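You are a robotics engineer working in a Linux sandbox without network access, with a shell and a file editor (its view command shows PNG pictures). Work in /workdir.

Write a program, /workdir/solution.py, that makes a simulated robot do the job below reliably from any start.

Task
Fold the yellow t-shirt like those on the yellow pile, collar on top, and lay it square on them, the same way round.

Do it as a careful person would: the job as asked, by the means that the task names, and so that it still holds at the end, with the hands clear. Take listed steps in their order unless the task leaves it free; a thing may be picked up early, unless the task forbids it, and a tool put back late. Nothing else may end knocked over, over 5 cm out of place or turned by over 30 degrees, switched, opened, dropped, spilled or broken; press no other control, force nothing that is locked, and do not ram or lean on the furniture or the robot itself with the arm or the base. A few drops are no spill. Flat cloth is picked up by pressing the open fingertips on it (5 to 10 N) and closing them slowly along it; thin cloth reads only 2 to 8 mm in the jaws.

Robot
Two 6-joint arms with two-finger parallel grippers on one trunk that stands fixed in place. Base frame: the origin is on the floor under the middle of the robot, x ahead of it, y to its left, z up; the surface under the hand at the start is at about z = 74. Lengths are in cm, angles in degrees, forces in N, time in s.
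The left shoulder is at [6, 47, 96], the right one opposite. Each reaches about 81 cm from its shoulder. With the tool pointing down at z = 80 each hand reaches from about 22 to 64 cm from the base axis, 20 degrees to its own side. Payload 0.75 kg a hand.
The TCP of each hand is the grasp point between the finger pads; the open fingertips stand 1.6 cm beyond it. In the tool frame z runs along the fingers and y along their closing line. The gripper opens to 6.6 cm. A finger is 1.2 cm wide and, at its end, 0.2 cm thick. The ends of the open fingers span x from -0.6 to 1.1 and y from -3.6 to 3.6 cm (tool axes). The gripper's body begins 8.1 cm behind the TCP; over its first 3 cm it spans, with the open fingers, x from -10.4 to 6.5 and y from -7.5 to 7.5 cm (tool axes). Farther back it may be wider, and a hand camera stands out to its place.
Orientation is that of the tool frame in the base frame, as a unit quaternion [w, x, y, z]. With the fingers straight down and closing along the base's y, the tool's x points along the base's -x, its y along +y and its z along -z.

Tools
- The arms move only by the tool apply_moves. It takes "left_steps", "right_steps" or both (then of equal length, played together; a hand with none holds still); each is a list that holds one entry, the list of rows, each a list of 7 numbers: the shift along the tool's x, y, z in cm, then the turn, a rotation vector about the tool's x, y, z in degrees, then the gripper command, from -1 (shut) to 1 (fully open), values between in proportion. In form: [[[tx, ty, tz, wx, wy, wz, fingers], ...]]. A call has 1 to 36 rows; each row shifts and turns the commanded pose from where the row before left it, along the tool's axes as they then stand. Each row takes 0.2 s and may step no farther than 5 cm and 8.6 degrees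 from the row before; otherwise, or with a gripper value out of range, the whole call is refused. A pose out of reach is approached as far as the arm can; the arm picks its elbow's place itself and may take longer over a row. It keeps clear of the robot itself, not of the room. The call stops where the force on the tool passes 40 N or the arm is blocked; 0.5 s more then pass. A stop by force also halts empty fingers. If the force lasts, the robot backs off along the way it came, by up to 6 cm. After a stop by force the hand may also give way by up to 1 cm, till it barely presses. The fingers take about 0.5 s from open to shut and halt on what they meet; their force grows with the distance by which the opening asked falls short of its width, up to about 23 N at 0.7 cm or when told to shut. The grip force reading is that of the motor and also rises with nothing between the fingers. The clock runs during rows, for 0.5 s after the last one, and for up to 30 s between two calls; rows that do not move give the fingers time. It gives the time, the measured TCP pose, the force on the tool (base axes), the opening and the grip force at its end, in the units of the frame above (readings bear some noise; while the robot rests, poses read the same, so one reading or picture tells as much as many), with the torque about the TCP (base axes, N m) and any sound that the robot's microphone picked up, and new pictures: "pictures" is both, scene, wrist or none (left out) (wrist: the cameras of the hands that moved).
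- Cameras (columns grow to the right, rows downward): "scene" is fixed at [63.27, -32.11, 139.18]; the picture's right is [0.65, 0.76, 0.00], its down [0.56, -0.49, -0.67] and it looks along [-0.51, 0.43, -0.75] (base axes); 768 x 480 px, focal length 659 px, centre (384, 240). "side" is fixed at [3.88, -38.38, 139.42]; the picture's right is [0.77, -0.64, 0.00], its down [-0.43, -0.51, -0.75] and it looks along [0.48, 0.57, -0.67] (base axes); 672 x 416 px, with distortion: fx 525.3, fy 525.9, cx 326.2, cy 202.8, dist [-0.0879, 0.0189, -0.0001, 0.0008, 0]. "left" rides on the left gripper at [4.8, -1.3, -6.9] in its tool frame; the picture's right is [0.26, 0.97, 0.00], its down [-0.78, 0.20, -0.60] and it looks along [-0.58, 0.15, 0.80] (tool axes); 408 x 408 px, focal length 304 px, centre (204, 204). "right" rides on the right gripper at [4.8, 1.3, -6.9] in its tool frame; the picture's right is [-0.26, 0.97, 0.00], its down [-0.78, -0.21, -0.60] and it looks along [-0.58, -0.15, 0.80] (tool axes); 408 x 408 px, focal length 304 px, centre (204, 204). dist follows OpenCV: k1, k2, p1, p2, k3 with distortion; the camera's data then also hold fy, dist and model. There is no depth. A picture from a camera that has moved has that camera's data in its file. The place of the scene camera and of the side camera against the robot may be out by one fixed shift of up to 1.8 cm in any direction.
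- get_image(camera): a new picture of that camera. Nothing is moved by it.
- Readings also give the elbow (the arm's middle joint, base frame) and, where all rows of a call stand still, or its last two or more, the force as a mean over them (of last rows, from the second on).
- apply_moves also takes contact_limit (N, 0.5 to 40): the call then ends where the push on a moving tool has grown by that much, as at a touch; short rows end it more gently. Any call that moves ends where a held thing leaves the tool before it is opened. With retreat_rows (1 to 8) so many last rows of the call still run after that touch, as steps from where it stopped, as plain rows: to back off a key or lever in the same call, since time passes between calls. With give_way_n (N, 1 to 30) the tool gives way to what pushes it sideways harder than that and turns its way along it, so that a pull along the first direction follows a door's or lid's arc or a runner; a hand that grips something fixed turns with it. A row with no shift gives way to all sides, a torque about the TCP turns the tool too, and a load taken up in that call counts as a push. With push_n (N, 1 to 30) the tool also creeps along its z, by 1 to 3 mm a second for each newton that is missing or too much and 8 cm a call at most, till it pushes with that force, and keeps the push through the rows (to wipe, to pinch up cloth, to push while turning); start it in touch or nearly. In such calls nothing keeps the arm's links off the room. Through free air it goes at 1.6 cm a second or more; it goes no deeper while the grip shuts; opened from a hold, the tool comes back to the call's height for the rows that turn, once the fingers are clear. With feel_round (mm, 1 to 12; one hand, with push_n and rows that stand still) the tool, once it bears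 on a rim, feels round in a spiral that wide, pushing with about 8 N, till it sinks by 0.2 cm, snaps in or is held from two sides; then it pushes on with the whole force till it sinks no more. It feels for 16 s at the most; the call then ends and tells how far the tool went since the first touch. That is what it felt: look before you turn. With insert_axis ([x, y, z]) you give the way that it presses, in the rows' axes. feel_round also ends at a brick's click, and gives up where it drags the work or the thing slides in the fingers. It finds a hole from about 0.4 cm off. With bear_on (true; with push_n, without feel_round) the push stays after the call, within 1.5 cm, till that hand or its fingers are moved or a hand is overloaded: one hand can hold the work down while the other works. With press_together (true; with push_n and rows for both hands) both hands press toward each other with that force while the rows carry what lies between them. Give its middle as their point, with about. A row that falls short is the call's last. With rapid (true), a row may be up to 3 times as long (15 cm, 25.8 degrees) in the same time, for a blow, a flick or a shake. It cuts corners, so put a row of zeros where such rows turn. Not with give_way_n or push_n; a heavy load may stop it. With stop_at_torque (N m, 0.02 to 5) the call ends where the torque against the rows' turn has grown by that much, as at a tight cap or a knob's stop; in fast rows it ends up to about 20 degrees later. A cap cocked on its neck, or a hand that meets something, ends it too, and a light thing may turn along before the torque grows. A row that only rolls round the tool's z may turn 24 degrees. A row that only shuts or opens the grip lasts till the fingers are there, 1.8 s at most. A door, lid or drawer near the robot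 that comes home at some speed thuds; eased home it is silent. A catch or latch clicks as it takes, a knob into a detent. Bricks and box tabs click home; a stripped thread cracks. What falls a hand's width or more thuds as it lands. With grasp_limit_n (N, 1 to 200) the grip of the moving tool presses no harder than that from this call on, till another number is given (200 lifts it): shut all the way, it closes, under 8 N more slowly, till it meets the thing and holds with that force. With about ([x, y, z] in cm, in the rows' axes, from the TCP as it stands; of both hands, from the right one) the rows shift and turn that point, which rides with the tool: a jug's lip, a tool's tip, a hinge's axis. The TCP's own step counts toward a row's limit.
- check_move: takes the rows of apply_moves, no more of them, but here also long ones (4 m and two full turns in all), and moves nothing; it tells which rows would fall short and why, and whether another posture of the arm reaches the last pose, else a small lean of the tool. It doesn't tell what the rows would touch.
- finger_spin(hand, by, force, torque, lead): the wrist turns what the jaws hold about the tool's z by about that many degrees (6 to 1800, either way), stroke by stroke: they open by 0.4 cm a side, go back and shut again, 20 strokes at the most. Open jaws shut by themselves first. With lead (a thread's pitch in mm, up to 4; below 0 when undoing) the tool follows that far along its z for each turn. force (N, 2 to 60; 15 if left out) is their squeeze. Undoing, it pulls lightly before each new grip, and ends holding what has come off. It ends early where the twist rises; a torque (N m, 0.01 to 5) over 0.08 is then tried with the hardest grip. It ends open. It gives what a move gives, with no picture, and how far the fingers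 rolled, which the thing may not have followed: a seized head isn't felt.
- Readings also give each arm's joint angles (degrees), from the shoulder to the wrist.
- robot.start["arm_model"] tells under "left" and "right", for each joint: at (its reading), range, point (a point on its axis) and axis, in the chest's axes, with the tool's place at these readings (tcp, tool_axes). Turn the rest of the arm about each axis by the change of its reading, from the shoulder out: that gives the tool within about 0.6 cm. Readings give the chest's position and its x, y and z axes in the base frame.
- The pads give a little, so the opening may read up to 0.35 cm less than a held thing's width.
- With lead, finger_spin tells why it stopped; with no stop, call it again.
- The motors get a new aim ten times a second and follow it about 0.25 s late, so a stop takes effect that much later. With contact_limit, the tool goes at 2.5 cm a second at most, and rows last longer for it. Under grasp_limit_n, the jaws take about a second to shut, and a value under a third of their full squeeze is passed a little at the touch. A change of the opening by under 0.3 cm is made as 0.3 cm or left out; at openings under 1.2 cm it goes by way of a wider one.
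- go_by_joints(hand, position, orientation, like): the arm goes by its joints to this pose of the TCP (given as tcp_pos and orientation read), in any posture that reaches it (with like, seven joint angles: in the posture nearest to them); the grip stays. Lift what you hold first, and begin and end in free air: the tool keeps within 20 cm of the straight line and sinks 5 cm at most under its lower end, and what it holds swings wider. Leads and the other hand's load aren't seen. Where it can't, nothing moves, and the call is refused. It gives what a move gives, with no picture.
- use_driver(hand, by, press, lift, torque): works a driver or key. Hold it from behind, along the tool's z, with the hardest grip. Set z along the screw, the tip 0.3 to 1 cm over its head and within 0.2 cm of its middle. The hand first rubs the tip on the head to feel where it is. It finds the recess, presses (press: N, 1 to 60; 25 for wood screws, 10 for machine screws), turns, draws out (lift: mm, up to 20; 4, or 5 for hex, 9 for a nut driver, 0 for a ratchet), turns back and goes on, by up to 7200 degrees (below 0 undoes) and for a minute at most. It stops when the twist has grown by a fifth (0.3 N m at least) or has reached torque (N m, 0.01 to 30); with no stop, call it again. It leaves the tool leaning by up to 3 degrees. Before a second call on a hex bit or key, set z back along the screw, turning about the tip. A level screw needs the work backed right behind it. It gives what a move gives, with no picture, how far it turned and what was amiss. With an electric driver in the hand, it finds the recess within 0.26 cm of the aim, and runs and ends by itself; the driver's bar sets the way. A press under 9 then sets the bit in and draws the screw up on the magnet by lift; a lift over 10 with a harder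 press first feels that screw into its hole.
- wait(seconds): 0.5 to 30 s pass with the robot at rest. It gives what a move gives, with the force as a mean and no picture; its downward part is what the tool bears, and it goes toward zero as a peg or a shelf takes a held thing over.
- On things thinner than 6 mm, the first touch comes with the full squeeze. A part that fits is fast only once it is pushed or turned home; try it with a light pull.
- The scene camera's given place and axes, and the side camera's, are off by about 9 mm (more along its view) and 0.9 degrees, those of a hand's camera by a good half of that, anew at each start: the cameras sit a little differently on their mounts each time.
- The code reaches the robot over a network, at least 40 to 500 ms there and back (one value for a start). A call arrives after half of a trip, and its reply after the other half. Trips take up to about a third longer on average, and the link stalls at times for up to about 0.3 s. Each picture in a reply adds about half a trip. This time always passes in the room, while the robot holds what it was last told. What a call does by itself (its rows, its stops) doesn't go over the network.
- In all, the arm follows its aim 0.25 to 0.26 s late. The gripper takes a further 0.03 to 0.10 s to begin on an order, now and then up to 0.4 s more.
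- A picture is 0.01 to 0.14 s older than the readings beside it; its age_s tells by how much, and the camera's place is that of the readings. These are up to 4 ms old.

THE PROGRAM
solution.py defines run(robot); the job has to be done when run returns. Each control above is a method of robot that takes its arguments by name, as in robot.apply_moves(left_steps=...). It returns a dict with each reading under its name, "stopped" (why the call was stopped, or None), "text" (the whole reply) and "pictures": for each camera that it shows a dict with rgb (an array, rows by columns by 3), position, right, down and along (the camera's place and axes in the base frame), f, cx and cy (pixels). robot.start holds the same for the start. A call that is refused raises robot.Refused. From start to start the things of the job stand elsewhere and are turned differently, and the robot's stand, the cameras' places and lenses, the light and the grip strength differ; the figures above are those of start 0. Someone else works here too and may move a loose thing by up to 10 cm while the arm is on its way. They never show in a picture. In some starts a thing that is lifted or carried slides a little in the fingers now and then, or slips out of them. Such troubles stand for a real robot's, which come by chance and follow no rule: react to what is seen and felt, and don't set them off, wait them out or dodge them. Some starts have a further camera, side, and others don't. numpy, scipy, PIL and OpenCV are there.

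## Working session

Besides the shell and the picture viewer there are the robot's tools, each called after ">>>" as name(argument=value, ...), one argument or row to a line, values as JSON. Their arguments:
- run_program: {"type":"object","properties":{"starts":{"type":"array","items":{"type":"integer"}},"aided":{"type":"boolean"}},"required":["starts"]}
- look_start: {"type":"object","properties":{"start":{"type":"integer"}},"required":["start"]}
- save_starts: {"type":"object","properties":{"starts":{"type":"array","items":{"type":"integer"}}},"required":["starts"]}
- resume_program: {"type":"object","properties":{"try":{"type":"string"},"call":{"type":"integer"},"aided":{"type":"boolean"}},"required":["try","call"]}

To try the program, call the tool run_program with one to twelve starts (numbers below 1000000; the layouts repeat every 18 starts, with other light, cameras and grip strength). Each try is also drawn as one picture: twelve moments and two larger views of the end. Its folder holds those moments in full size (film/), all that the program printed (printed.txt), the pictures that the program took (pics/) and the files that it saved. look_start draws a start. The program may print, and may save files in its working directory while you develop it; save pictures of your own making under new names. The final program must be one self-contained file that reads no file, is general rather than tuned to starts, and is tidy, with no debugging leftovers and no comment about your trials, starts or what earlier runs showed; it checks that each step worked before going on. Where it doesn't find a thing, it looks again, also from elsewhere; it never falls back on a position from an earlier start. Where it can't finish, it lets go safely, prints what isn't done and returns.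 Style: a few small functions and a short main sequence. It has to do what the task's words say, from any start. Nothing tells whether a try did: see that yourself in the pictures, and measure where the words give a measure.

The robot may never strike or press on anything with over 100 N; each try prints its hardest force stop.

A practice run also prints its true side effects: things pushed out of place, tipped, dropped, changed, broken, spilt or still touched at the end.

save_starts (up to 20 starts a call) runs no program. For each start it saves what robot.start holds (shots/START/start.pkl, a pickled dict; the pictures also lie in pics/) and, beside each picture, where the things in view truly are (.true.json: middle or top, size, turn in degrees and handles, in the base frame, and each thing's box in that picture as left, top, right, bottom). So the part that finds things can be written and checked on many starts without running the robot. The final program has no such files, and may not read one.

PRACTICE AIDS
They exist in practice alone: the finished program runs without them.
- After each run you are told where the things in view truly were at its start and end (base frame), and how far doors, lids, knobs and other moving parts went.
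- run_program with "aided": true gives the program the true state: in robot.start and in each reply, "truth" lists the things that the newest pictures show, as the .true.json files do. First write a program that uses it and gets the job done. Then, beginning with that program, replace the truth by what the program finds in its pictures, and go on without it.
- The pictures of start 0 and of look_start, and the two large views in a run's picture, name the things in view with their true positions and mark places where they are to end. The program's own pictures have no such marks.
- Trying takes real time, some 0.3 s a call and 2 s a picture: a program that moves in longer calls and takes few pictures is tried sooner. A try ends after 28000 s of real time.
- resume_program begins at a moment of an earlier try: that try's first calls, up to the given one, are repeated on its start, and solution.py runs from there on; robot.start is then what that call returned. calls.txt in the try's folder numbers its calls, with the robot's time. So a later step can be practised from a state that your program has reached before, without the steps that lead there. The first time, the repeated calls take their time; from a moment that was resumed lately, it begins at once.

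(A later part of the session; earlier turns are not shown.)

View /tmp/a.png

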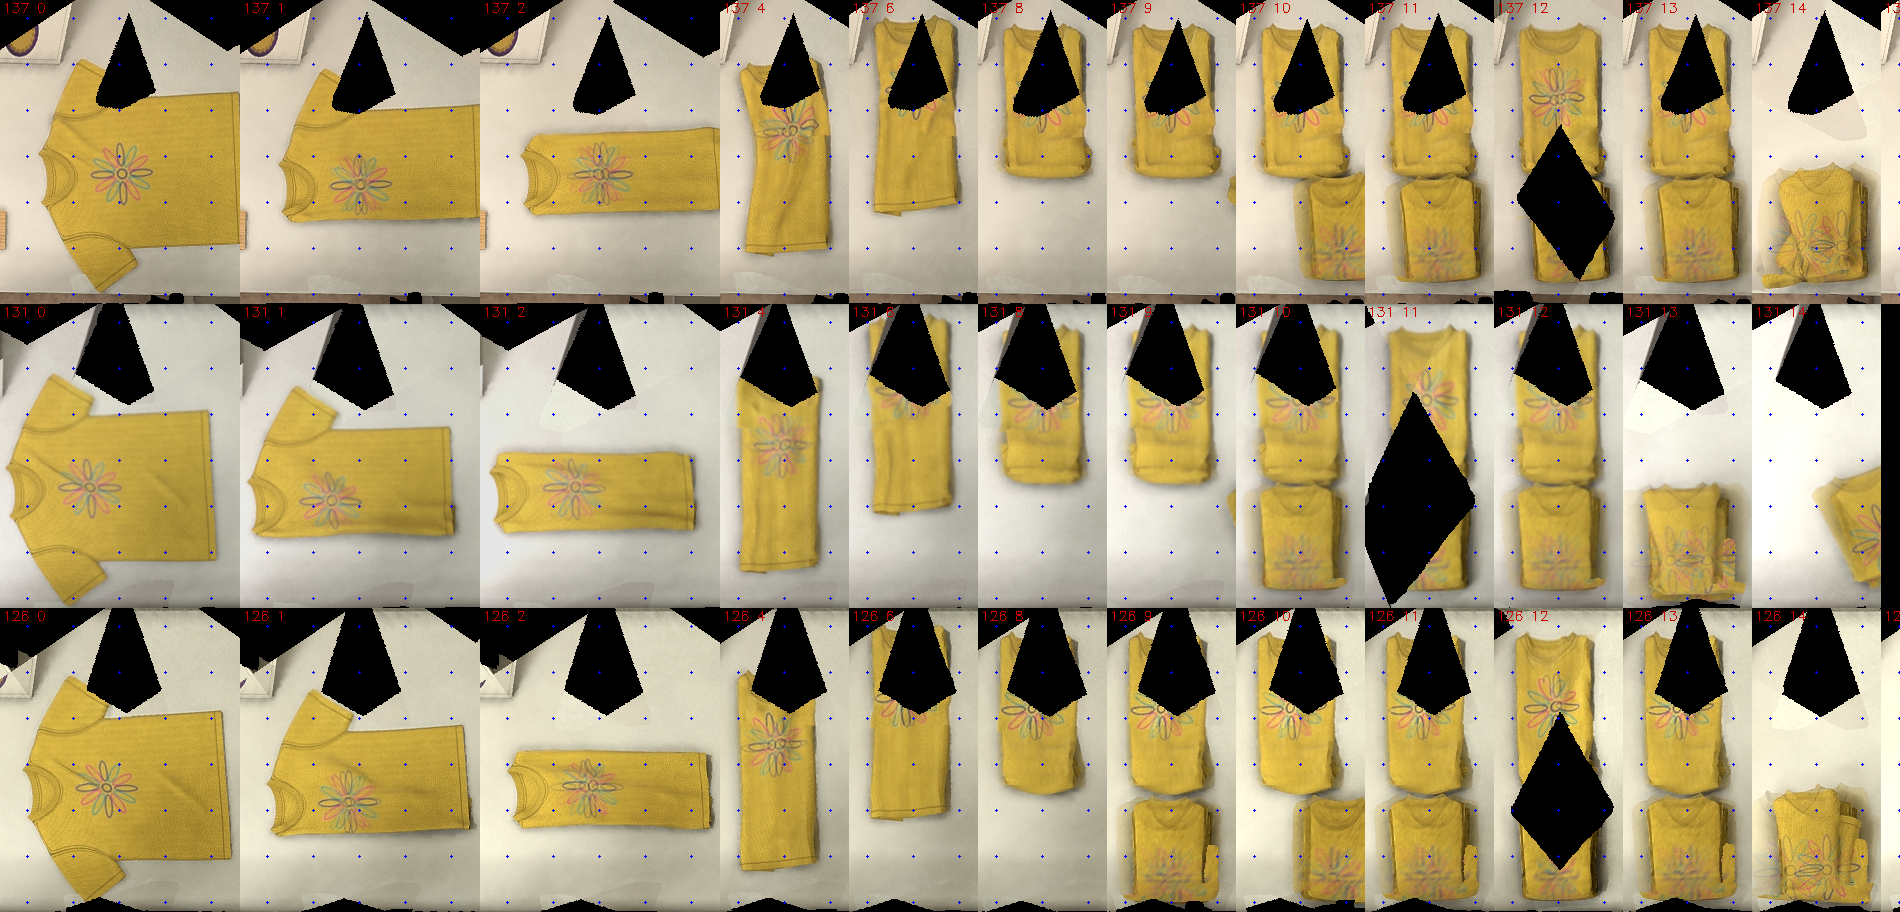

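```bash
cd /workdir && ls runs | tail -5 && diff dev/main.py solution.py && wc -l solution.py && sed -n 1,330p solution.py
```

```text
036_start137
036_start138
036_start139
036_start140
036_start142
971 solution.py
"""Fold the yellow t-shirt and lay it on the yellow pile.

Points and directions on the table are complex numbers, x + iy. A hand's pose is an array:
fingertip x, y, z, then yaw, tilt (along the closing line), lean (across it) and grip command.
"""
import re
from contextlib import contextmanager, suppress

import cv2
import numpy as np
from scipy.ndimage import map_coordinates
from scipy.optimize import least_squares
from scipy.spatial.transform import Rotation as Rot
from scipy.stats import theilslopes

HANDS = ("left", "right")
SIDE = {"left": 1, "right": -1}
SHOULDER = {"left": 6 + 47j, "right": 6 - 47j}
X, Y, Z, YAW, TILT, LEAN, GRIP = range(7)
DOWN = Rot.from_euler("y", 180, degrees=True)
TIP, CAMERA, WRIST = 1.6, 8.5, 21.6  # how far the TCP, the camera and the wrist lie behind the fingertip
SHOULDER_Z, LINK, REACH = 96, 30.3, 58.5  # the wrist keeps within REACH of the shoulder
TABLE = 74.0
PILE_TOP, PILE_LENGTH, PILE_WIDTH = 78.2, 22.9, 18.9
LOOK = {"left": (28, 24, 115, -92, 11, -8, 1), "right": (28, -24, 115, 92, -11, -8, 1),
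        "pile": (29, -44, 116, 92, -11, -14, 1)}
TWO_LAYERS = 0.24  # the least opening of jaws that hold the shirt's front and back
SPLAY = 20  # turns the hands' bodies toward the robot where they work far out
TUCK, MIDDLE = 9.2, 20.4  # the cross folds of the strip: from its hem, and from its neck
NECK_X, DOCK_X = 80.5, 31.8  # where the neck and the pile lie for the last fold
LAY_END = -8.9  # where the hands put the last fold down, from the middle of the pile
CELL = 0.25
GRID = np.arange(10, 92, CELL)[None, :] + 1j * np.arange(-78, 46, CELL)[:, None]


class Trouble(Exception):
    """A step did not work."""


def tries(failure, count=3):
    """A few goes at a step, which is to leave the loop once it has worked."""
    yield from range(count)
    raise Trouble(failure)


def unit(degrees):
    return np.exp(1j * np.radians(degrees))


def angle(direction):
    return np.angle(direction, deg=True)


# ---------------------------------------------------------------- moving

def pose(at, z, yaw, tilt=0, lean=0, grip=1):
    return np.array([at.real, at.imag, z, yaw, tilt, lean, grip], float)


def change(p, by=0j, **values):
    q = p + [by.real, by.imag, 0, 0, 0, 0, 0]
    for name, value in values.items():
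        q[("x", "y", "z", "yaw", "tilt", "lean", "grip").index(name)] = value
    return q


def rotation(p):
    return Rot.from_euler("ZXY", [p[YAW], p[TILT], -p[LEAN]], degrees=True) * DOWN


def posed(tip, turn, like):
    """The pose with this fingertip and rotation; its grip and its whole turns of yaw are those of another."""
    yaw, tilt, lean = (turn * DOWN.inv()).as_euler("ZXY", degrees=True)
    return np.array([*tip, like[YAW] + (yaw - like[YAW] + 180) % 360 - 180, tilt, -lean, like[GRIP]])


def behind(p, distance):
    return p[:3] - rotation(p).apply([0, 0, distance])


def wrist(hand, p):
    """The wrist's place, from the shoulder."""
    return behind(p, WRIST) - [SHOULDER[hand].real, SHOULDER[hand].imag, SHOULDER_Z]


def stretch(hand, p):
    """How far the arm has to reach for a pose; a low wrist, which strains the shoulder, counts as farther."""
    place = wrist(hand, p)
    return np.linalg.norm(place) + max(0, -place[Z] - 1) * 0.5


def wrist_axes(hand, p):
    """The axes of the arm's last three joints."""
    place, tool = wrist(hand, p), rotation(p).apply([0, 0, 1])
    below = np.cross(place, np.cross(place, [0, 0, 1]))
    forearm = place / 2 + below / np.linalg.norm(below) * np.sqrt(max(0, LINK ** 2 - place @ place / 4))
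    axes = np.array([forearm, np.cross(forearm, tool), tool])
    return axes / np.linalg.norm(axes, axis=1, keepdims=True)


def within_reach(hand, p, reach=REACH):
    """The pose, leaning by no more than the arm needs to get there."""
    for slant in (2, -2):
        while reach < stretch(hand, p) > stretch(hand, q := change(p, lean=np.clip(p[LEAN] + slant, -44, 44))):
            p = q
    return p


def eased(hand, p):
    """The pose, with the wrist drawn toward the shoulder if the arm is too short for it."""
    way = unit(angle(wrist(hand, p) @ [1, 1j, 0]) - p[YAW])
    slant = np.array([0, 0, 0, 0, way.imag, way.real, 0])
    while REACH + 0.8 < stretch(hand, p) > stretch(hand, p + slant):
        p = p + slant
    return p


def in_rows(starts, ways, step, grip_step):
    """The hands' ways in equally many rows, none of them too long."""
    path = {hand: [starts[hand]] for hand in ways}
    for goals in zip(*ways.values()):
        gaps = [goal - path[hand][-1] for hand, goal in zip(ways, goals)]
        count = max(max(np.linalg.norm(g[:3]) / step, np.linalg.norm(g[3:6]) / 6.5, abs(g[GRIP]) / grip_step, 1)
                    for g in gaps)
        for hand, goal in zip(ways, goals):
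            path[hand] += list(np.linspace(path[hand][-1], goal, int(np.ceil(count - 1e-6)) + 1)[1:])
    return {hand: poses[1:] for hand, poses in path.items()}


def row(p, q):
    """The robot's row from one pose to the next."""
    back = rotation(p).inv()
    return [*back.apply(behind(q, TIP) - behind(p, TIP)).tolist(),
            *(back * rotation(q)).as_rotvec(degrees=True).tolist(), float(np.clip(q[GRIP], -1, 1))]


def easy_yaw(hand, yaw):
    """Of the two yaws with this closing line, the one that is easier on the wrist."""
    easy = -55 * SIDE[hand]
    return easy + (yaw - easy + 90) % 180 - 90


class Arms:
    """Moves the hands through poses and keeps track of where they are commanded to be."""

    def __init__(self, robot):
        self.robot, self.reply = robot, robot.start
        self.aim = {hand: self.reading(hand, pose(0j, 0, 0)) for hand in HANDS}
        self.wrist_offsets = {hand: np.zeros(3) for hand in HANDS}
        self.holding = {}

    def reading(self, hand, like):
        turn = Rot.from_quat(np.roll(self.reply[hand + "_orientation"], -1))
        return posed(self.reply[hand + "_tcp_pos"] + turn.apply([0, 0, TIP]), turn, like)

    def width(self, hand):
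        return self.reply[hand + "_grip_width"]

    def trued(self, hand, p):
        """The pose to ask for so that the hand truly stands as wanted, though its wrist joints read wrong."""
        turn = Rot.from_rotvec(-self.wrist_offsets[hand] @ wrist_axes(hand, p), degrees=True) * rotation(p)
        return posed(behind(p, CAMERA) + turn.apply([0, 0, CAMERA]), turn, p)

    def go(self, ways, step=4.0, grip_step=0.7, hold=0, **options):
        """Take each hand through its list of poses, all in step, and hold for some rows."""
        path = in_rows(self.aim, ways, step, grip_step)
        if "push_n" in options:  # press straight down, however the hands lean
            down = sum(rotation(p).inv().apply([0, 0, -1]) for poses in path.values() for p in poses)
            options["insert_axis"] = (down / np.linalg.norm(down)).tolist()
        else:
            path = {hand: [eased(hand, p) for p in poses] for hand, poses in path.items()}
        path = {hand: poses + poses[-1:] * hold for hand, poses in path.items()}
        for _ in tries("an arm cannot follow its way", 8):
            path = in_rows(self.aim, path, step, grip_step)
            done = self.send({hand: poses[:36] for hand, poses in path.items()}, options)
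            path = {hand: poses[done:] for hand, poses in path.items()}
            if not any(path.values()):
                return

    def send(self, path, options):
        """One call of the robot. Gives the number of rows that are done with."""
        steps = {hand + "_steps": [[row(p, q) for p, q in zip([self.aim[hand]] + poses, poses)]]
                 for hand, poses in path.items()}
        try:
            self.reply = self.robot.apply_moves(**steps, **options)
        except self.robot.Refused as refusal:
            raise Trouble(refusal) from None
        short = re.search(r"hand out of reach.*?row (\d+).*?short by ([\d.]+) cm", self.reply["text"])
        for hand, poses in path.items():
            astray = self.reply["stopped"] or short or "push_n" in options
            last = poses[min(int(short[1]), len(poses)) - 1] if short else poses[-1]
            self.aim[hand] = self.reading(hand, last) if astray else last
        if self.reply["stopped"] or short and float(short[2]) > 2:
            raise Trouble(self.reply["stopped"] or "a pose is out of reach")
        return int(short[1]) if short else 36

    def follow(self, ways, **options):
        self.go({hand: [self.trued(hand, p) for p in way] for hand, way in ways.items()}, **options)

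    def rise(self, hands=HANDS, z=88):
        self.go({hand: [change(self.aim[hand], z=max(z, self.aim[hand][Z]))] for hand in hands})

    def hover(self, spots):
        """Come down from above to just over the spots."""
        self.follow({hand: [change(p, z=p[Z] + 12), change(p, z=p[Z] + 4)] for hand, p in spots.items()})
        for hand, p in spots.items():  # the next rows make up for what the hand trails its command
            self.aim[hand] = np.r_[self.reading(hand, p)[:Z], self.aim[hand][Z:]]
        self.follow({hand: [change(p, z=p[Z] + 0.6)] for hand, p in spots.items()}, step=1.2, hold=1)

    def shut_on(self, hands, press):
        """Press down and shut the fingers. Cloth that shifts between them ends a call early."""
        self.go({hand: [self.aim[hand]] for hand in hands}, hold=5, push_n=press)
        for _ in range(4):
            with suppress(Trouble):
                return self.go({hand: [self.aim[hand]] * 2 + [change(self.aim[hand], grip=-1)] for hand in hands},
                               grip_step=0.2, hold=1, push_n=press)
            for hand in hands:
                self.aim[hand][GRIP] = self.width(hand) / 3.3 - 1.1 if self.width(hand) > 2 else -1

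    def pinch(self, spots, press):
        """Press the open fingertips on the cloth and close them along it, till each hand holds front and back.

        A hand that gets too little tries again, farther in from the edge. Gives the spots that are held.
        """
        spots = {hand: within_reach(hand, p, REACH - 2 + stretch(hand, p) - stretch(hand, self.trued(hand, p)))
                 for hand, p in spots.items()}
        inward = unit(angle((spots["right"] - spots["left"])[:2] @ [1, 1j]))
        self.hover(spots)
        self.holding = spots
        self.shut_on(spots, press)
        for tilt in (0, 2.5, -2.5):
            if not (weak := [hand for hand in HANDS if not TWO_LAYERS <= self.width(hand) < 1.5]):
                break
            for hand in weak:
                by = 1.1 if self.width(hand) < 0.1 else 0.5
                spots[hand] = change(spots[hand], by * SIDE[hand] * inward, lean=spots[hand][LEAN] + 3.3 * by)
            self.go({hand: [change(self.aim[hand], z=self.aim[hand][Z] + z, grip=grip) for z, grip in ((1.3, -1), (2.6, -0.2))]
                     for hand in weak})
            self.hover({hand: change(spots[hand], tilt=spots[hand][TILT] + tilt, grip=spots[hand][GRIP] + 0.3)
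                        for hand in weak})
            self.shut_on(weak, press + 2)
        if min(map(self.width, HANDS)) < 0.1:
            raise Trouble("a hand gets no hold of the cloth")
        return spots

    def release(self, ways):
        self.follow(ways, step=2.5)
        self.holding = {}

    def let_go(self):
        """Put down what the hands hold where they took it up, and take them clear."""
        with suppress(Trouble):
            if self.holding:
                self.follow({hand: [change(p, z=p[Z] + 1.5, grip=-1)] for hand, p in self.holding.items()}, step=2)
        self.holding = {}
        with suppress(Trouble):
            self.go({hand: [change(self.aim[hand], grip=max(0, self.aim[hand][GRIP]))] for hand in HANDS})
        with suppress(Trouble):
            self.rise()

    @contextmanager
    def guard(self):
        """If a move goes wrong, let go, so that the step can look at what came of it."""
        try:
            yield
        except Trouble as trouble:
            print("A move was cut short:", trouble)
            self.let_go()


# ---------------------------------------------------------------- seeing

def grow(mask, cells):
    return cv2.dilate(mask.astype(np.uint8), cv2.getStructuringElement(cv2.MORPH_ELLIPSE, (2 * cells + 1,) * 2)) > 0


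def sample(image, at):
    return map_coordinates(image, [at.imag, at.real], float, order=1, mode="nearest")


def distance_field(mask):
    """Distance to the mask's edge in cells, below zero inside."""
    inside = mask.astype(np.uint8)
    field = cv2.distanceTransform(1 - inside, cv2.DIST_L2, 5) - cv2.distanceTransform(inside, cv2.DIST_L2, 5)
    return cv2.GaussianBlur(field - 0.5 * np.sign(field), (0, 0), 1)


def on_grid(image, at):
    return sample(image, (at - GRID[0, 0]) / CELL)


def contours(mask, least):
    found = cv2.findContours(mask.astype(np.uint8), cv2.RETR_EXTERNAL, cv2.CHAIN_APPROX_NONE)[0]
    return [c for c in found if cv2.contourArea(c) > least]


def filled(shape, outlines):
    return cv2.drawContours(np.zeros(shape, np.uint8), outlines, -1, 1, -1) > 0


class View:
    """One picture of a hand's camera: where it shows yellow cloth, and where the fingers hide the table."""

    def __init__(self, picture, error):
        self.picture, self.error = picture, error
        self.centre = picture["cx"] + 1j * picture["cy"] - (0.5 + 0.5j)
        self.rgb = cv2.GaussianBlur(picture["rgb"].astype(np.float32), (0, 0), 0.8)
        r, g, b = self.rgb.transpose(2, 0, 1)
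        tone = (np.minimum(r, g) - b) / (np.minimum(r, g) + 6) * (g > 0.55 * r) * (g < 1.15 * r)
        level, light = (np.median(a[tone > 0.5]) if (tone > 0.5).any() else 1 for a in (tone, r))
        light = max(light, 0.8 * np.percentile(r, 85))
        self.hue = g / (r + 6)
        yellow = (tone > 0.6 * level) & (r > 0.2 * light)
        dark = (self.rgb.max(2) < 0.42 * light) & ~yellow
        labels = cv2.connectedComponents(cv2.morphologyEx(dark.astype(np.uint8), cv2.MORPH_OPEN, np.ones((5, 5))))[1]
        self.hidden = grow(np.isin(labels, np.r_[labels[:, 0], labels[:, -1], labels[-1]]) & (labels > 0), 4)
        self.hidden |= np.pad(np.zeros(np.subtract(r.shape, 6), bool), 3, constant_values=True)
        self.blobs = contours(~grow(~grow(yellow, 2), 2), 500)
        self.yellow = filled(r.shape, self.blobs)

    def camera(self):
        axes = [self.picture[name] for name in ("right", "down", "along")]
        return self.picture["position"] + self.error[:3], Rot.from_rotvec(self.error[3:], degrees=True).apply(axes)

    def pixel(self, at, z):
        place, axes = self.camera()
        q = (np.stack([at.real, at.imag, np.full(at.shape, z)], -1) - place) @ axes.T
        return self.centre + self.picture["f"] * (q[..., 0] + 1j * q[..., 1]) / np.maximum(q[..., 2], 1)

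    def point(self, pixel, z):
```

```bash
cd /workdir && sed -n 330,660p solution.py
```

```text
    def point(self, pixel, z):
        place, axes = self.camera()
        q = (pixel - self.centre) / self.picture["f"]
        ray = np.c_[q.real, q.imag, np.ones(len(q))] @ axes
        return (place + ray * ((z - place[2]) / np.minimum(ray[:, 2:], -0.05)))[:, :2] @ [1, 1j]


def swung(error, degrees):
    """A camera's errors of place and direction, once its arm has swung about the shoulder."""
    return Rot.from_euler("z", degrees, degrees=True).apply(error.reshape(2, 3)).ravel()


def calibrate(views, z=TABLE + 0.3):
    """Correct the cameras until they agree on the outline of the flat shirt. Gives what is left, in pixels."""
    if not all(view.blobs for view in views):
        return np.inf
    blobs = [max(view.blobs, key=cv2.contourArea) for view in views]
    fields = [distance_field(filled(view.yellow.shape, [blob])) for view, blob in zip(views, blobs)]
    edges = []
    for view, blob, field in zip(views, blobs, fields):
        edge = blob[::2, 0] @ [1, 1j]
        edge = edge[sample(view.hidden, edge) == 0]
        normal = sample(np.gradient(field, axis=1), edge) + 1j * sample(np.gradient(field, axis=0), edge)
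        edges.append(edge - normal * sample(field, edge))
    pairs = [(a, b) for a in range(len(views)) for b in range(len(views)) if a != b]

    def across(errors, images):
        for view, error in zip(views, errors.reshape(-1, 6)):
            view.error = error
        return np.concatenate([sample(images[b], views[b].pixel(views[a].point(edges[a], z), z)) for a, b in pairs])

    def misfit(errors, seen, soft):
        gaps = across(errors, fields)[seen] / soft
        return np.r_[0.5 * gaps / np.hypot(1, gaps / 3), errors / np.tile([0.5, 0.5, 0.5, 3, 3, 3], len(views))]

    errors = np.zeros(6 * len(views))
    for soft in (20, 10, 10, 5, 2, 1, 1):
        seen = across(errors, [view.hidden for view in views]) == 0
        errors = least_squares(misfit, errors, args=(seen, soft), max_nfev=20).x
    return np.percentile(abs(across(errors, fields)[seen]), 80)


class Shape:
    """A patch of yellow cloth as seen from above: its cells, and the points of its edge that are in plain sight."""

    def __init__(self, outline, seen):
        self.mask = filled(GRID.shape, [outline])
        self.cells = GRID[self.mask]
        columns, rows = outline[:, 0].T
        self.edge = GRID[rows, columns][~grow(~seen, 2)[rows, columns]]
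        self.area, self.middle = len(self.cells) * CELL ** 2, self.cells.mean()
        self.field = distance_field(self.mask) * CELL

    def outside(self, at):
        return on_grid(self.field, at) + CELL / 2

    def breadth(self, direction):
        return np.ptp(np.percentile((self.cells / direction).imag, (0.3, 99.7)))


def from_above(views, heights):
    """The cells that are yellow in every view that shows them, at each of these heights, and those shown at all."""
    yellow, seen = np.ones(GRID.shape, bool), np.zeros(GRID.shape, bool)
    for view in views:
        for z in heights:
            pixel = view.pixel(GRID, z)
            shown = sample(view.hidden, pixel) == 0
            yellow &= ~shown | (sample(view.yellow, pixel) > 0.5)
            seen |= shown
    return yellow & seen, seen


def shapes(views, heights):
    yellow, seen = from_above(views, heights)
    return [Shape(outline, seen) for outline in contours(grow(~grow(~yellow, 2), 2), 120 / CELL ** 2)]


class Frame:
    """A place and a direction on the table, or arrays of them."""

    def __init__(self, origin, direction):
        self.origin, self.direction = origin, direction

    def __getitem__(self, index):
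        return Frame(*(a[index] for a in np.broadcast_arrays(self.origin, self.direction)))

    def near(self, other, distance, degrees):
        return abs(self.origin - other.origin) < distance and abs(angle(self.direction / other.direction)) < degrees

    def world(self, local):
        return self.origin + self.direction * local

    def local(self, world):
        return (world - self.origin) / self.direction

    def fitted(self, points, outside, keep=lambda local: slice(None)):
        """The frame nearby in which the kept points lie on the edge of a model."""
        frame = self
        for soft in (3, 1, 0.4):
            local = frame.local(points)[keep(frame.local(points))]
            pivot = local.mean()

            def moved(x):
                return Frame(frame.world(pivot + x[0] + 1j * x[1] - pivot * unit(x[2])), frame.direction * unit(x[2]))

            frame = moved(least_squares(lambda x: outside(moved(x).local(frame.world(local))), np.zeros(3),
                                        loss="cauchy", f_scale=soft, max_nfev=30).x)
        return frame


class Pattern:
    """The flat shirt in its own frame: from the middle of the neck, real toward the hem."""

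    def __init__(self, shape):
        def lopsided(x):
            axis = Frame(shape.middle + 1j * unit(x[0]) * x[1], unit(x[0]))
            return shape.outside(axis.world(axis.local(shape.edge).conj()))

        turn = min(range(0, 180, 3), key=lambda a: abs(lopsided((a, 0))).mean())
        turn, shift = least_squares(lopsided, (turn, 0.1), diff_step=1e-3, loss="cauchy", f_scale=0.5).x
        axis = Frame(shape.middle + 1j * unit(turn) * shift, unit(turn))
        local = axis.local(shape.cells)
        if local.real[abs(local.imag).argmax()] > 0:
            axis, local = Frame(axis.origin, -axis.direction), -local
        top = local.real[abs(local.imag) < 1].min()
        self.shape, self.frame = shape, Frame(axis.world(top), axis.direction)
        self.length = local.real[abs(local.imag) < 5].max() - top
        self.shoulder = local.real[abs(abs(local.imag) - PILE_WIDTH / 2) < 0.5].min() - top
        self.half_span = abs(local.imag).max()

    def outside(self, local):
        return np.minimum(*(self.shape.outside(self.frame.world(p)) for p in (local, local.conj())))

    def locate(self, shape):
        """The frame of the flat shirt. Should it have a pleat, the half that is folded first counts."""
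        frames = [Frame(shape.middle - self.frame.local(self.shape.middle) * d, d) for d in unit(np.arange(0, 360, 5))]
        rough = min(frames, key=lambda frame: abs(self.outside(frame.local(shape.edge))).mean())
        return rough.fitted(shape.edge, self.outside).fitted(shape.edge, self.outside, lambda local: local.imag < 6)

    def locate_by_half(self, shape, frame):
        """The frame of the shirt, found by the half that still lies flat."""
        local = frame.local(shape.cells)
        rough = Frame(frame.world(local.real.max() - self.length + 1j * (local.imag.max() - self.half_span)), frame.direction)
        return rough.fitted(shape.edge, self.outside, lambda local: local.imag > -5)


class Strip:
    """The shirt with its sides folded under: a frame on its middle line at the neck, real toward the hem."""

    def __init__(self, cells, toward=-1, part=(4, 40)):
        (x, y), size, turn = cv2.minAreaRect(np.c_[cells.real, cells.imag].astype(np.float32))
        direction = unit(turn + 90 * np.argmax(size))
        self.frame = Frame(x + 1j * y, direction * np.copysign(1, (direction / toward).real))
        for _ in range(2):
            local = self.frame.local(cells)
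            along = local.real[abs(local.imag) < 1.5]
            self.length = np.ptp(along)
            stations = np.arange(part[0], min(part[1], self.length - 2))
            if len(stations) < 5:
                raise Trouble("the shirt has crumpled")
            sides = np.array([np.percentile(local.imag[abs(local.real - along.min() - u) < 0.5], (0, 100)) for u in stations])
            slope, offset = theilslopes(sides.mean(1), stations, method="joint")[:2]
            self.frame = Frame(self.frame.world(along.min() + 1j * offset), self.frame.direction * unit(angle(1 + 1j * slope)))
            self.width = np.median(np.ptp(sides, axis=1))

    def across(self, u):
        """The frame at this distance from the neck, real toward the neck."""
        return Frame(self.frame.world(u), -self.frame.direction)


def match_pile(views, guess, top, sweep=45):
    """The frame near a guess in which a box of the pile's size is yellow inside and not outside, and how well."""
    yellow, seen = from_above(views, [TABLE + 1, top - 0.3])
    image = cv2.GaussianBlur(np.where(seen, yellow - 0.5, 0), (0, 0), 1.25 / CELL)
    normal, along = np.repeat([1, 1j, -1, -1j], 9), np.tile(np.linspace(-0.85, 0.85, 9), 4)
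    edge = normal * (1 + 1j * along)
    edge = (edge.real * (PILE_LENGTH - 0.7) + 1j * edge.imag * (PILE_WIDTH - 1.2)) / 2  # its rim is rounded
    x, y, turn = (a.reshape(-1, 1) for a in np.meshgrid(*[np.linspace(-1, 1, 15)] * 3))
    for reach, sweep in ((12, sweep), (3, 15), (1, 4)):
        frames = Frame(guess.origin + reach * (x + 1j * y), guess.direction * unit(sweep * turn))
        scores = (on_grid(image, frames.world(edge - 1.5 * normal)) - on_grid(image, frames.world(edge + 1.5 * normal))).mean(1)
        guess = frames[scores.argmax(), 0]
    return guess, scores.max()


def toward_collar(view, pile):
    """The pile's frame with real toward the collar, which is the end away from the print."""
    local = np.arange(-9, 9.1, 0.2)[:, None] + 1j * np.arange(-6, 6.1, 0.2)
    pixel = view.pixel(pile.world(local), PILE_TOP)
    shown = sample(view.hidden, pixel) == 0
    hue = sample(view.hue, pixel)[shown]
    printed = np.average(local.real[shown], weights=(hue - np.median(hue)) ** 2 + 1e-9)
    return Frame(pile.origin, -pile.direction if printed > 1.5 else pile.direction)


class Eyes:
    """Looks through the hands' cameras from fixed poses, where their errors stay the same."""

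    def __init__(self, arms):
        self.arms = arms
        self.errors = {name: np.zeros(6) for name in LOOK}

    def views(self, names, swing=0, grips=(1,)):
        """Views from the named poses, swung about the shoulders. Shut fingers hide another part than open ones."""
        hands = {name: "left" if name == "left" else "right" for name in names}
        spots = {}
        for name, hand in hands.items():
            x, y, z, yaw, tilt, lean, _ = LOOK[name]
            spots[hand] = pose(SHOULDER[hand] + (x + 1j * y - SHOULDER[hand]) * unit(swing), z, yaw + swing, tilt, lean)
        self.arms.rise(spots)
        views = []
        for grip in grips:
            self.arms.go({hand: [change(p, grip=grip)] for hand, p in spots.items()}, hold=3, pictures="wrist")
            views += [View(self.arms.reply["pictures"][hand], swung(self.errors[name], swing)) for name, hand in hands.items()]
        return views

    def search(self, thing, names, swing=0, grips=(1,)):
        """Views from the usual place and then, as long as more are asked for, from beside it."""
        for attempt in tries(f"{thing} is not to be seen"):
            yield self.views(names, swing + (0, 10, -10)[attempt], grips)

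    def first_look(self):
        """Calibrate the cameras and the wrists on the flat shirt, and take its pattern."""
        for attempt in tries("no flat yellow shirt is to be seen"):
            swing = (0, 10, -10)[attempt]
            views = self.views(["pile"], swing) + self.views(HANDS, swing)
            if calibrate(views) < 4 and (found := shapes(views[1:], [TABLE + 0.3])):
                break
        self.errors = {name: swung(view.error, -swing) for name, view in zip(("pile", *HANDS), views)}
        for hand in HANDS:
            axes = wrist_axes(hand, np.array(LOOK[hand], float))
            self.arms.wrist_offsets[hand] = np.linalg.solve(axes.T, self.errors[hand][3:])
        return Pattern(max(found, key=lambda shape: shape.area))

    def cloth(self, grips=(1,)):
        for views in self.search("the shirt", HANDS, grips=grips):
            if found := [shape for shape in shapes(views, [TABLE + 0.6]) if abs(shape.middle.imag) < 25]:
                return max(found, key=lambda shape: shape.area)

    def first_pile(self):
        for views in self.search("the pile", ["pile"], -10):
            for shape in sorted(shapes(views, [TABLE + 1, PILE_TOP - 0.3]), key=lambda shape: -shape.area):
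                pile, score = match_pile(views, Frame(shape.middle, 1), PILE_TOP, 90)
                if score > 0.4 and pile.origin.imag < -20:
                    return toward_collar(views[0], pile)

    def pile(self, guess, top, grips=(1,)):
        """The pile's frame, and the views that show it."""
        swing = np.clip(angle(guess.origin - SHOULDER["right"]) - 18, -18, 0)
        names, swing = (HANDS, 0) if guess.origin.imag > -27 else (["pile"], swing)
        for views in self.search("the pile", names, swing, grips):
            pile, score = match_pile(views, guess, top)
            if score > 0.3:
                return pile, views


# ---------------------------------------------------------------- handling the shirt

def slide(arms, ways, z, depth):
    """Press the fingertips on the cloth and slide it along the hands' ways.

    The hands are sent to the height z, but not more than a depth below where they meet the cloth.
    """
    arms.hover({hand: change(way[0], z=max(z + 0.6, TABLE + 0.5)) for hand, way in ways.items()})
    arms.follow({hand: [change(way[0], z=z)] for hand, way in ways.items()}, step=0.8, hold=1)
    heights = {hand: max(z, arms.reading(hand, way[0])[Z] - depth) for hand, way in ways.items()}
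    arms.follow({hand: [change(p, z=heights[hand]) for p in way] for hand, way in ways.items()}, step=2.5, hold=1)
    arms.rise(z=TABLE + 6)


def turn_cloth(arms, shirt, goal, spots, z, depth):
    """Slide the cloth by two of its own points from one frame to another, keeping it taut between them."""
    middle, turn = np.mean(spots), angle(goal.direction / shirt.direction)
    shift = goal.world(middle) - shirt.world(middle)
    frames = [Frame(shirt.world(middle) + shift * t, shirt.direction * unit(turn * t)) for t in np.linspace(0, 1, 13)]
    spread = 1 + np.minimum(1, np.linspace(0, 3, 13)) * 0.35 / abs(spots[0] - middle)
    tracks = [np.array([f.world((spot - middle) * k) for f, k in zip(frames, spread)]) for spot in spots]
    ways = {}
    for hand, track in zip(HANDS, sorted(tracks, key=lambda track: -track.imag.mean())):
        outward = track - SHOULDER[hand]
        far = abs(outward).argmax()
        twist = turn * (np.arange(13) - far) / 12
        yaw = easy_yaw(hand, angle(outward[far]) + twist[6]) - twist[6]
        for share in (1, 0.8, 0.6, 0.4, 0.2):
            ways[hand] = [within_reach(hand, pose(at, TABLE + 0.5, yaw + share * a, grip=2 * share - 1))
                          for at, a in zip(track, twist)]
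            if max(stretch(hand, p) for p in ways[hand]) < REACH + 0.8:
                break
    slide(arms, ways, z, depth)


def fold_side(arms, pattern, shirt, side):
    """Lift the shirt along a fold line till its side hangs free, and lay it down with the side beneath."""
    outward, along = 1j * side * shirt.direction, shirt.direction
    offsets, pinch_lean, lean = ((10.1, 8.1), 14, 28) if side > 0 else ((7.3, 7.9), -10, -10)
    spots = {hand: pose(shirt.world(u + 1j * side * v), TABLE + 0.3, angle(along * SIDE[hand]), lean=pinch_lean, grip=0)
             for hand, u, v in zip(HANDS, (pattern.shoulder + 3.5, pattern.length - 2.4), offsets)}

    def ways(points):
        def crest(hand, inward, height, tilt, grip=-1):
            return change(spots[hand], -inward * outward - 0.5 * SIDE[hand] * along, z=TABLE + height,
                          tilt=-side * SIDE[hand] * tilt, lean=lean, grip=grip)
        return {hand: [crest(hand, *point) for point in points] for hand in HANDS}

    up = [(1.8, 6, 9), (5.5, 12.2, 19), (9.5, 16.3, 27), (14, 18.5, 32), (14, 18.5, 32)]
    down = [(11, 16, 32), (4, 8, 30), (0.5, 4, 24), (-1.5, 1.3, 14)]
    spots = arms.pinch(spots, 7)
    arms.follow(ways(up + down), step=2.2, hold=1)
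    arms.release(ways([(-1.5, 1.4, 14, -0.3), (-3, 4.3, 9, -0.3), (-1.5, 12, 0, 0)]))


class Crest:
    """Both hands on the strip near its two edges, on a line across it."""

    def __init__(self, arms, offset, splay=0):
        self.arms, self.splay = arms, splay
        self.offsets = {hand: SIDE[hand] * offset for hand in HANDS}
        self.lean = 22.5 + 5 * max(0, 7.4 - offset)  # keeps the hands' bodies apart

    def spread(self, by):
        self.offsets = {hand: offset + SIDE[hand] * by for hand, offset in self.offsets.items()}

    def poses(self, frame, forward, z, tilt=0, grip=-1):
        return {hand: within_reach(hand, pose(frame.world(forward + 1j * self.offsets[hand]), z,
                                              angle(frame.direction) - (90 - self.splay) * SIDE[hand], -SIDE[hand] * tilt,
                                              self.lean, grip)) for hand in HANDS}

    def ways(self, frame, floor, points):
        poses = [self.poses(frame, forward, floor + z, *rest) for forward, z, *rest in points]
        return {hand: [both[hand] for both in poses] for hand in HANDS}
```

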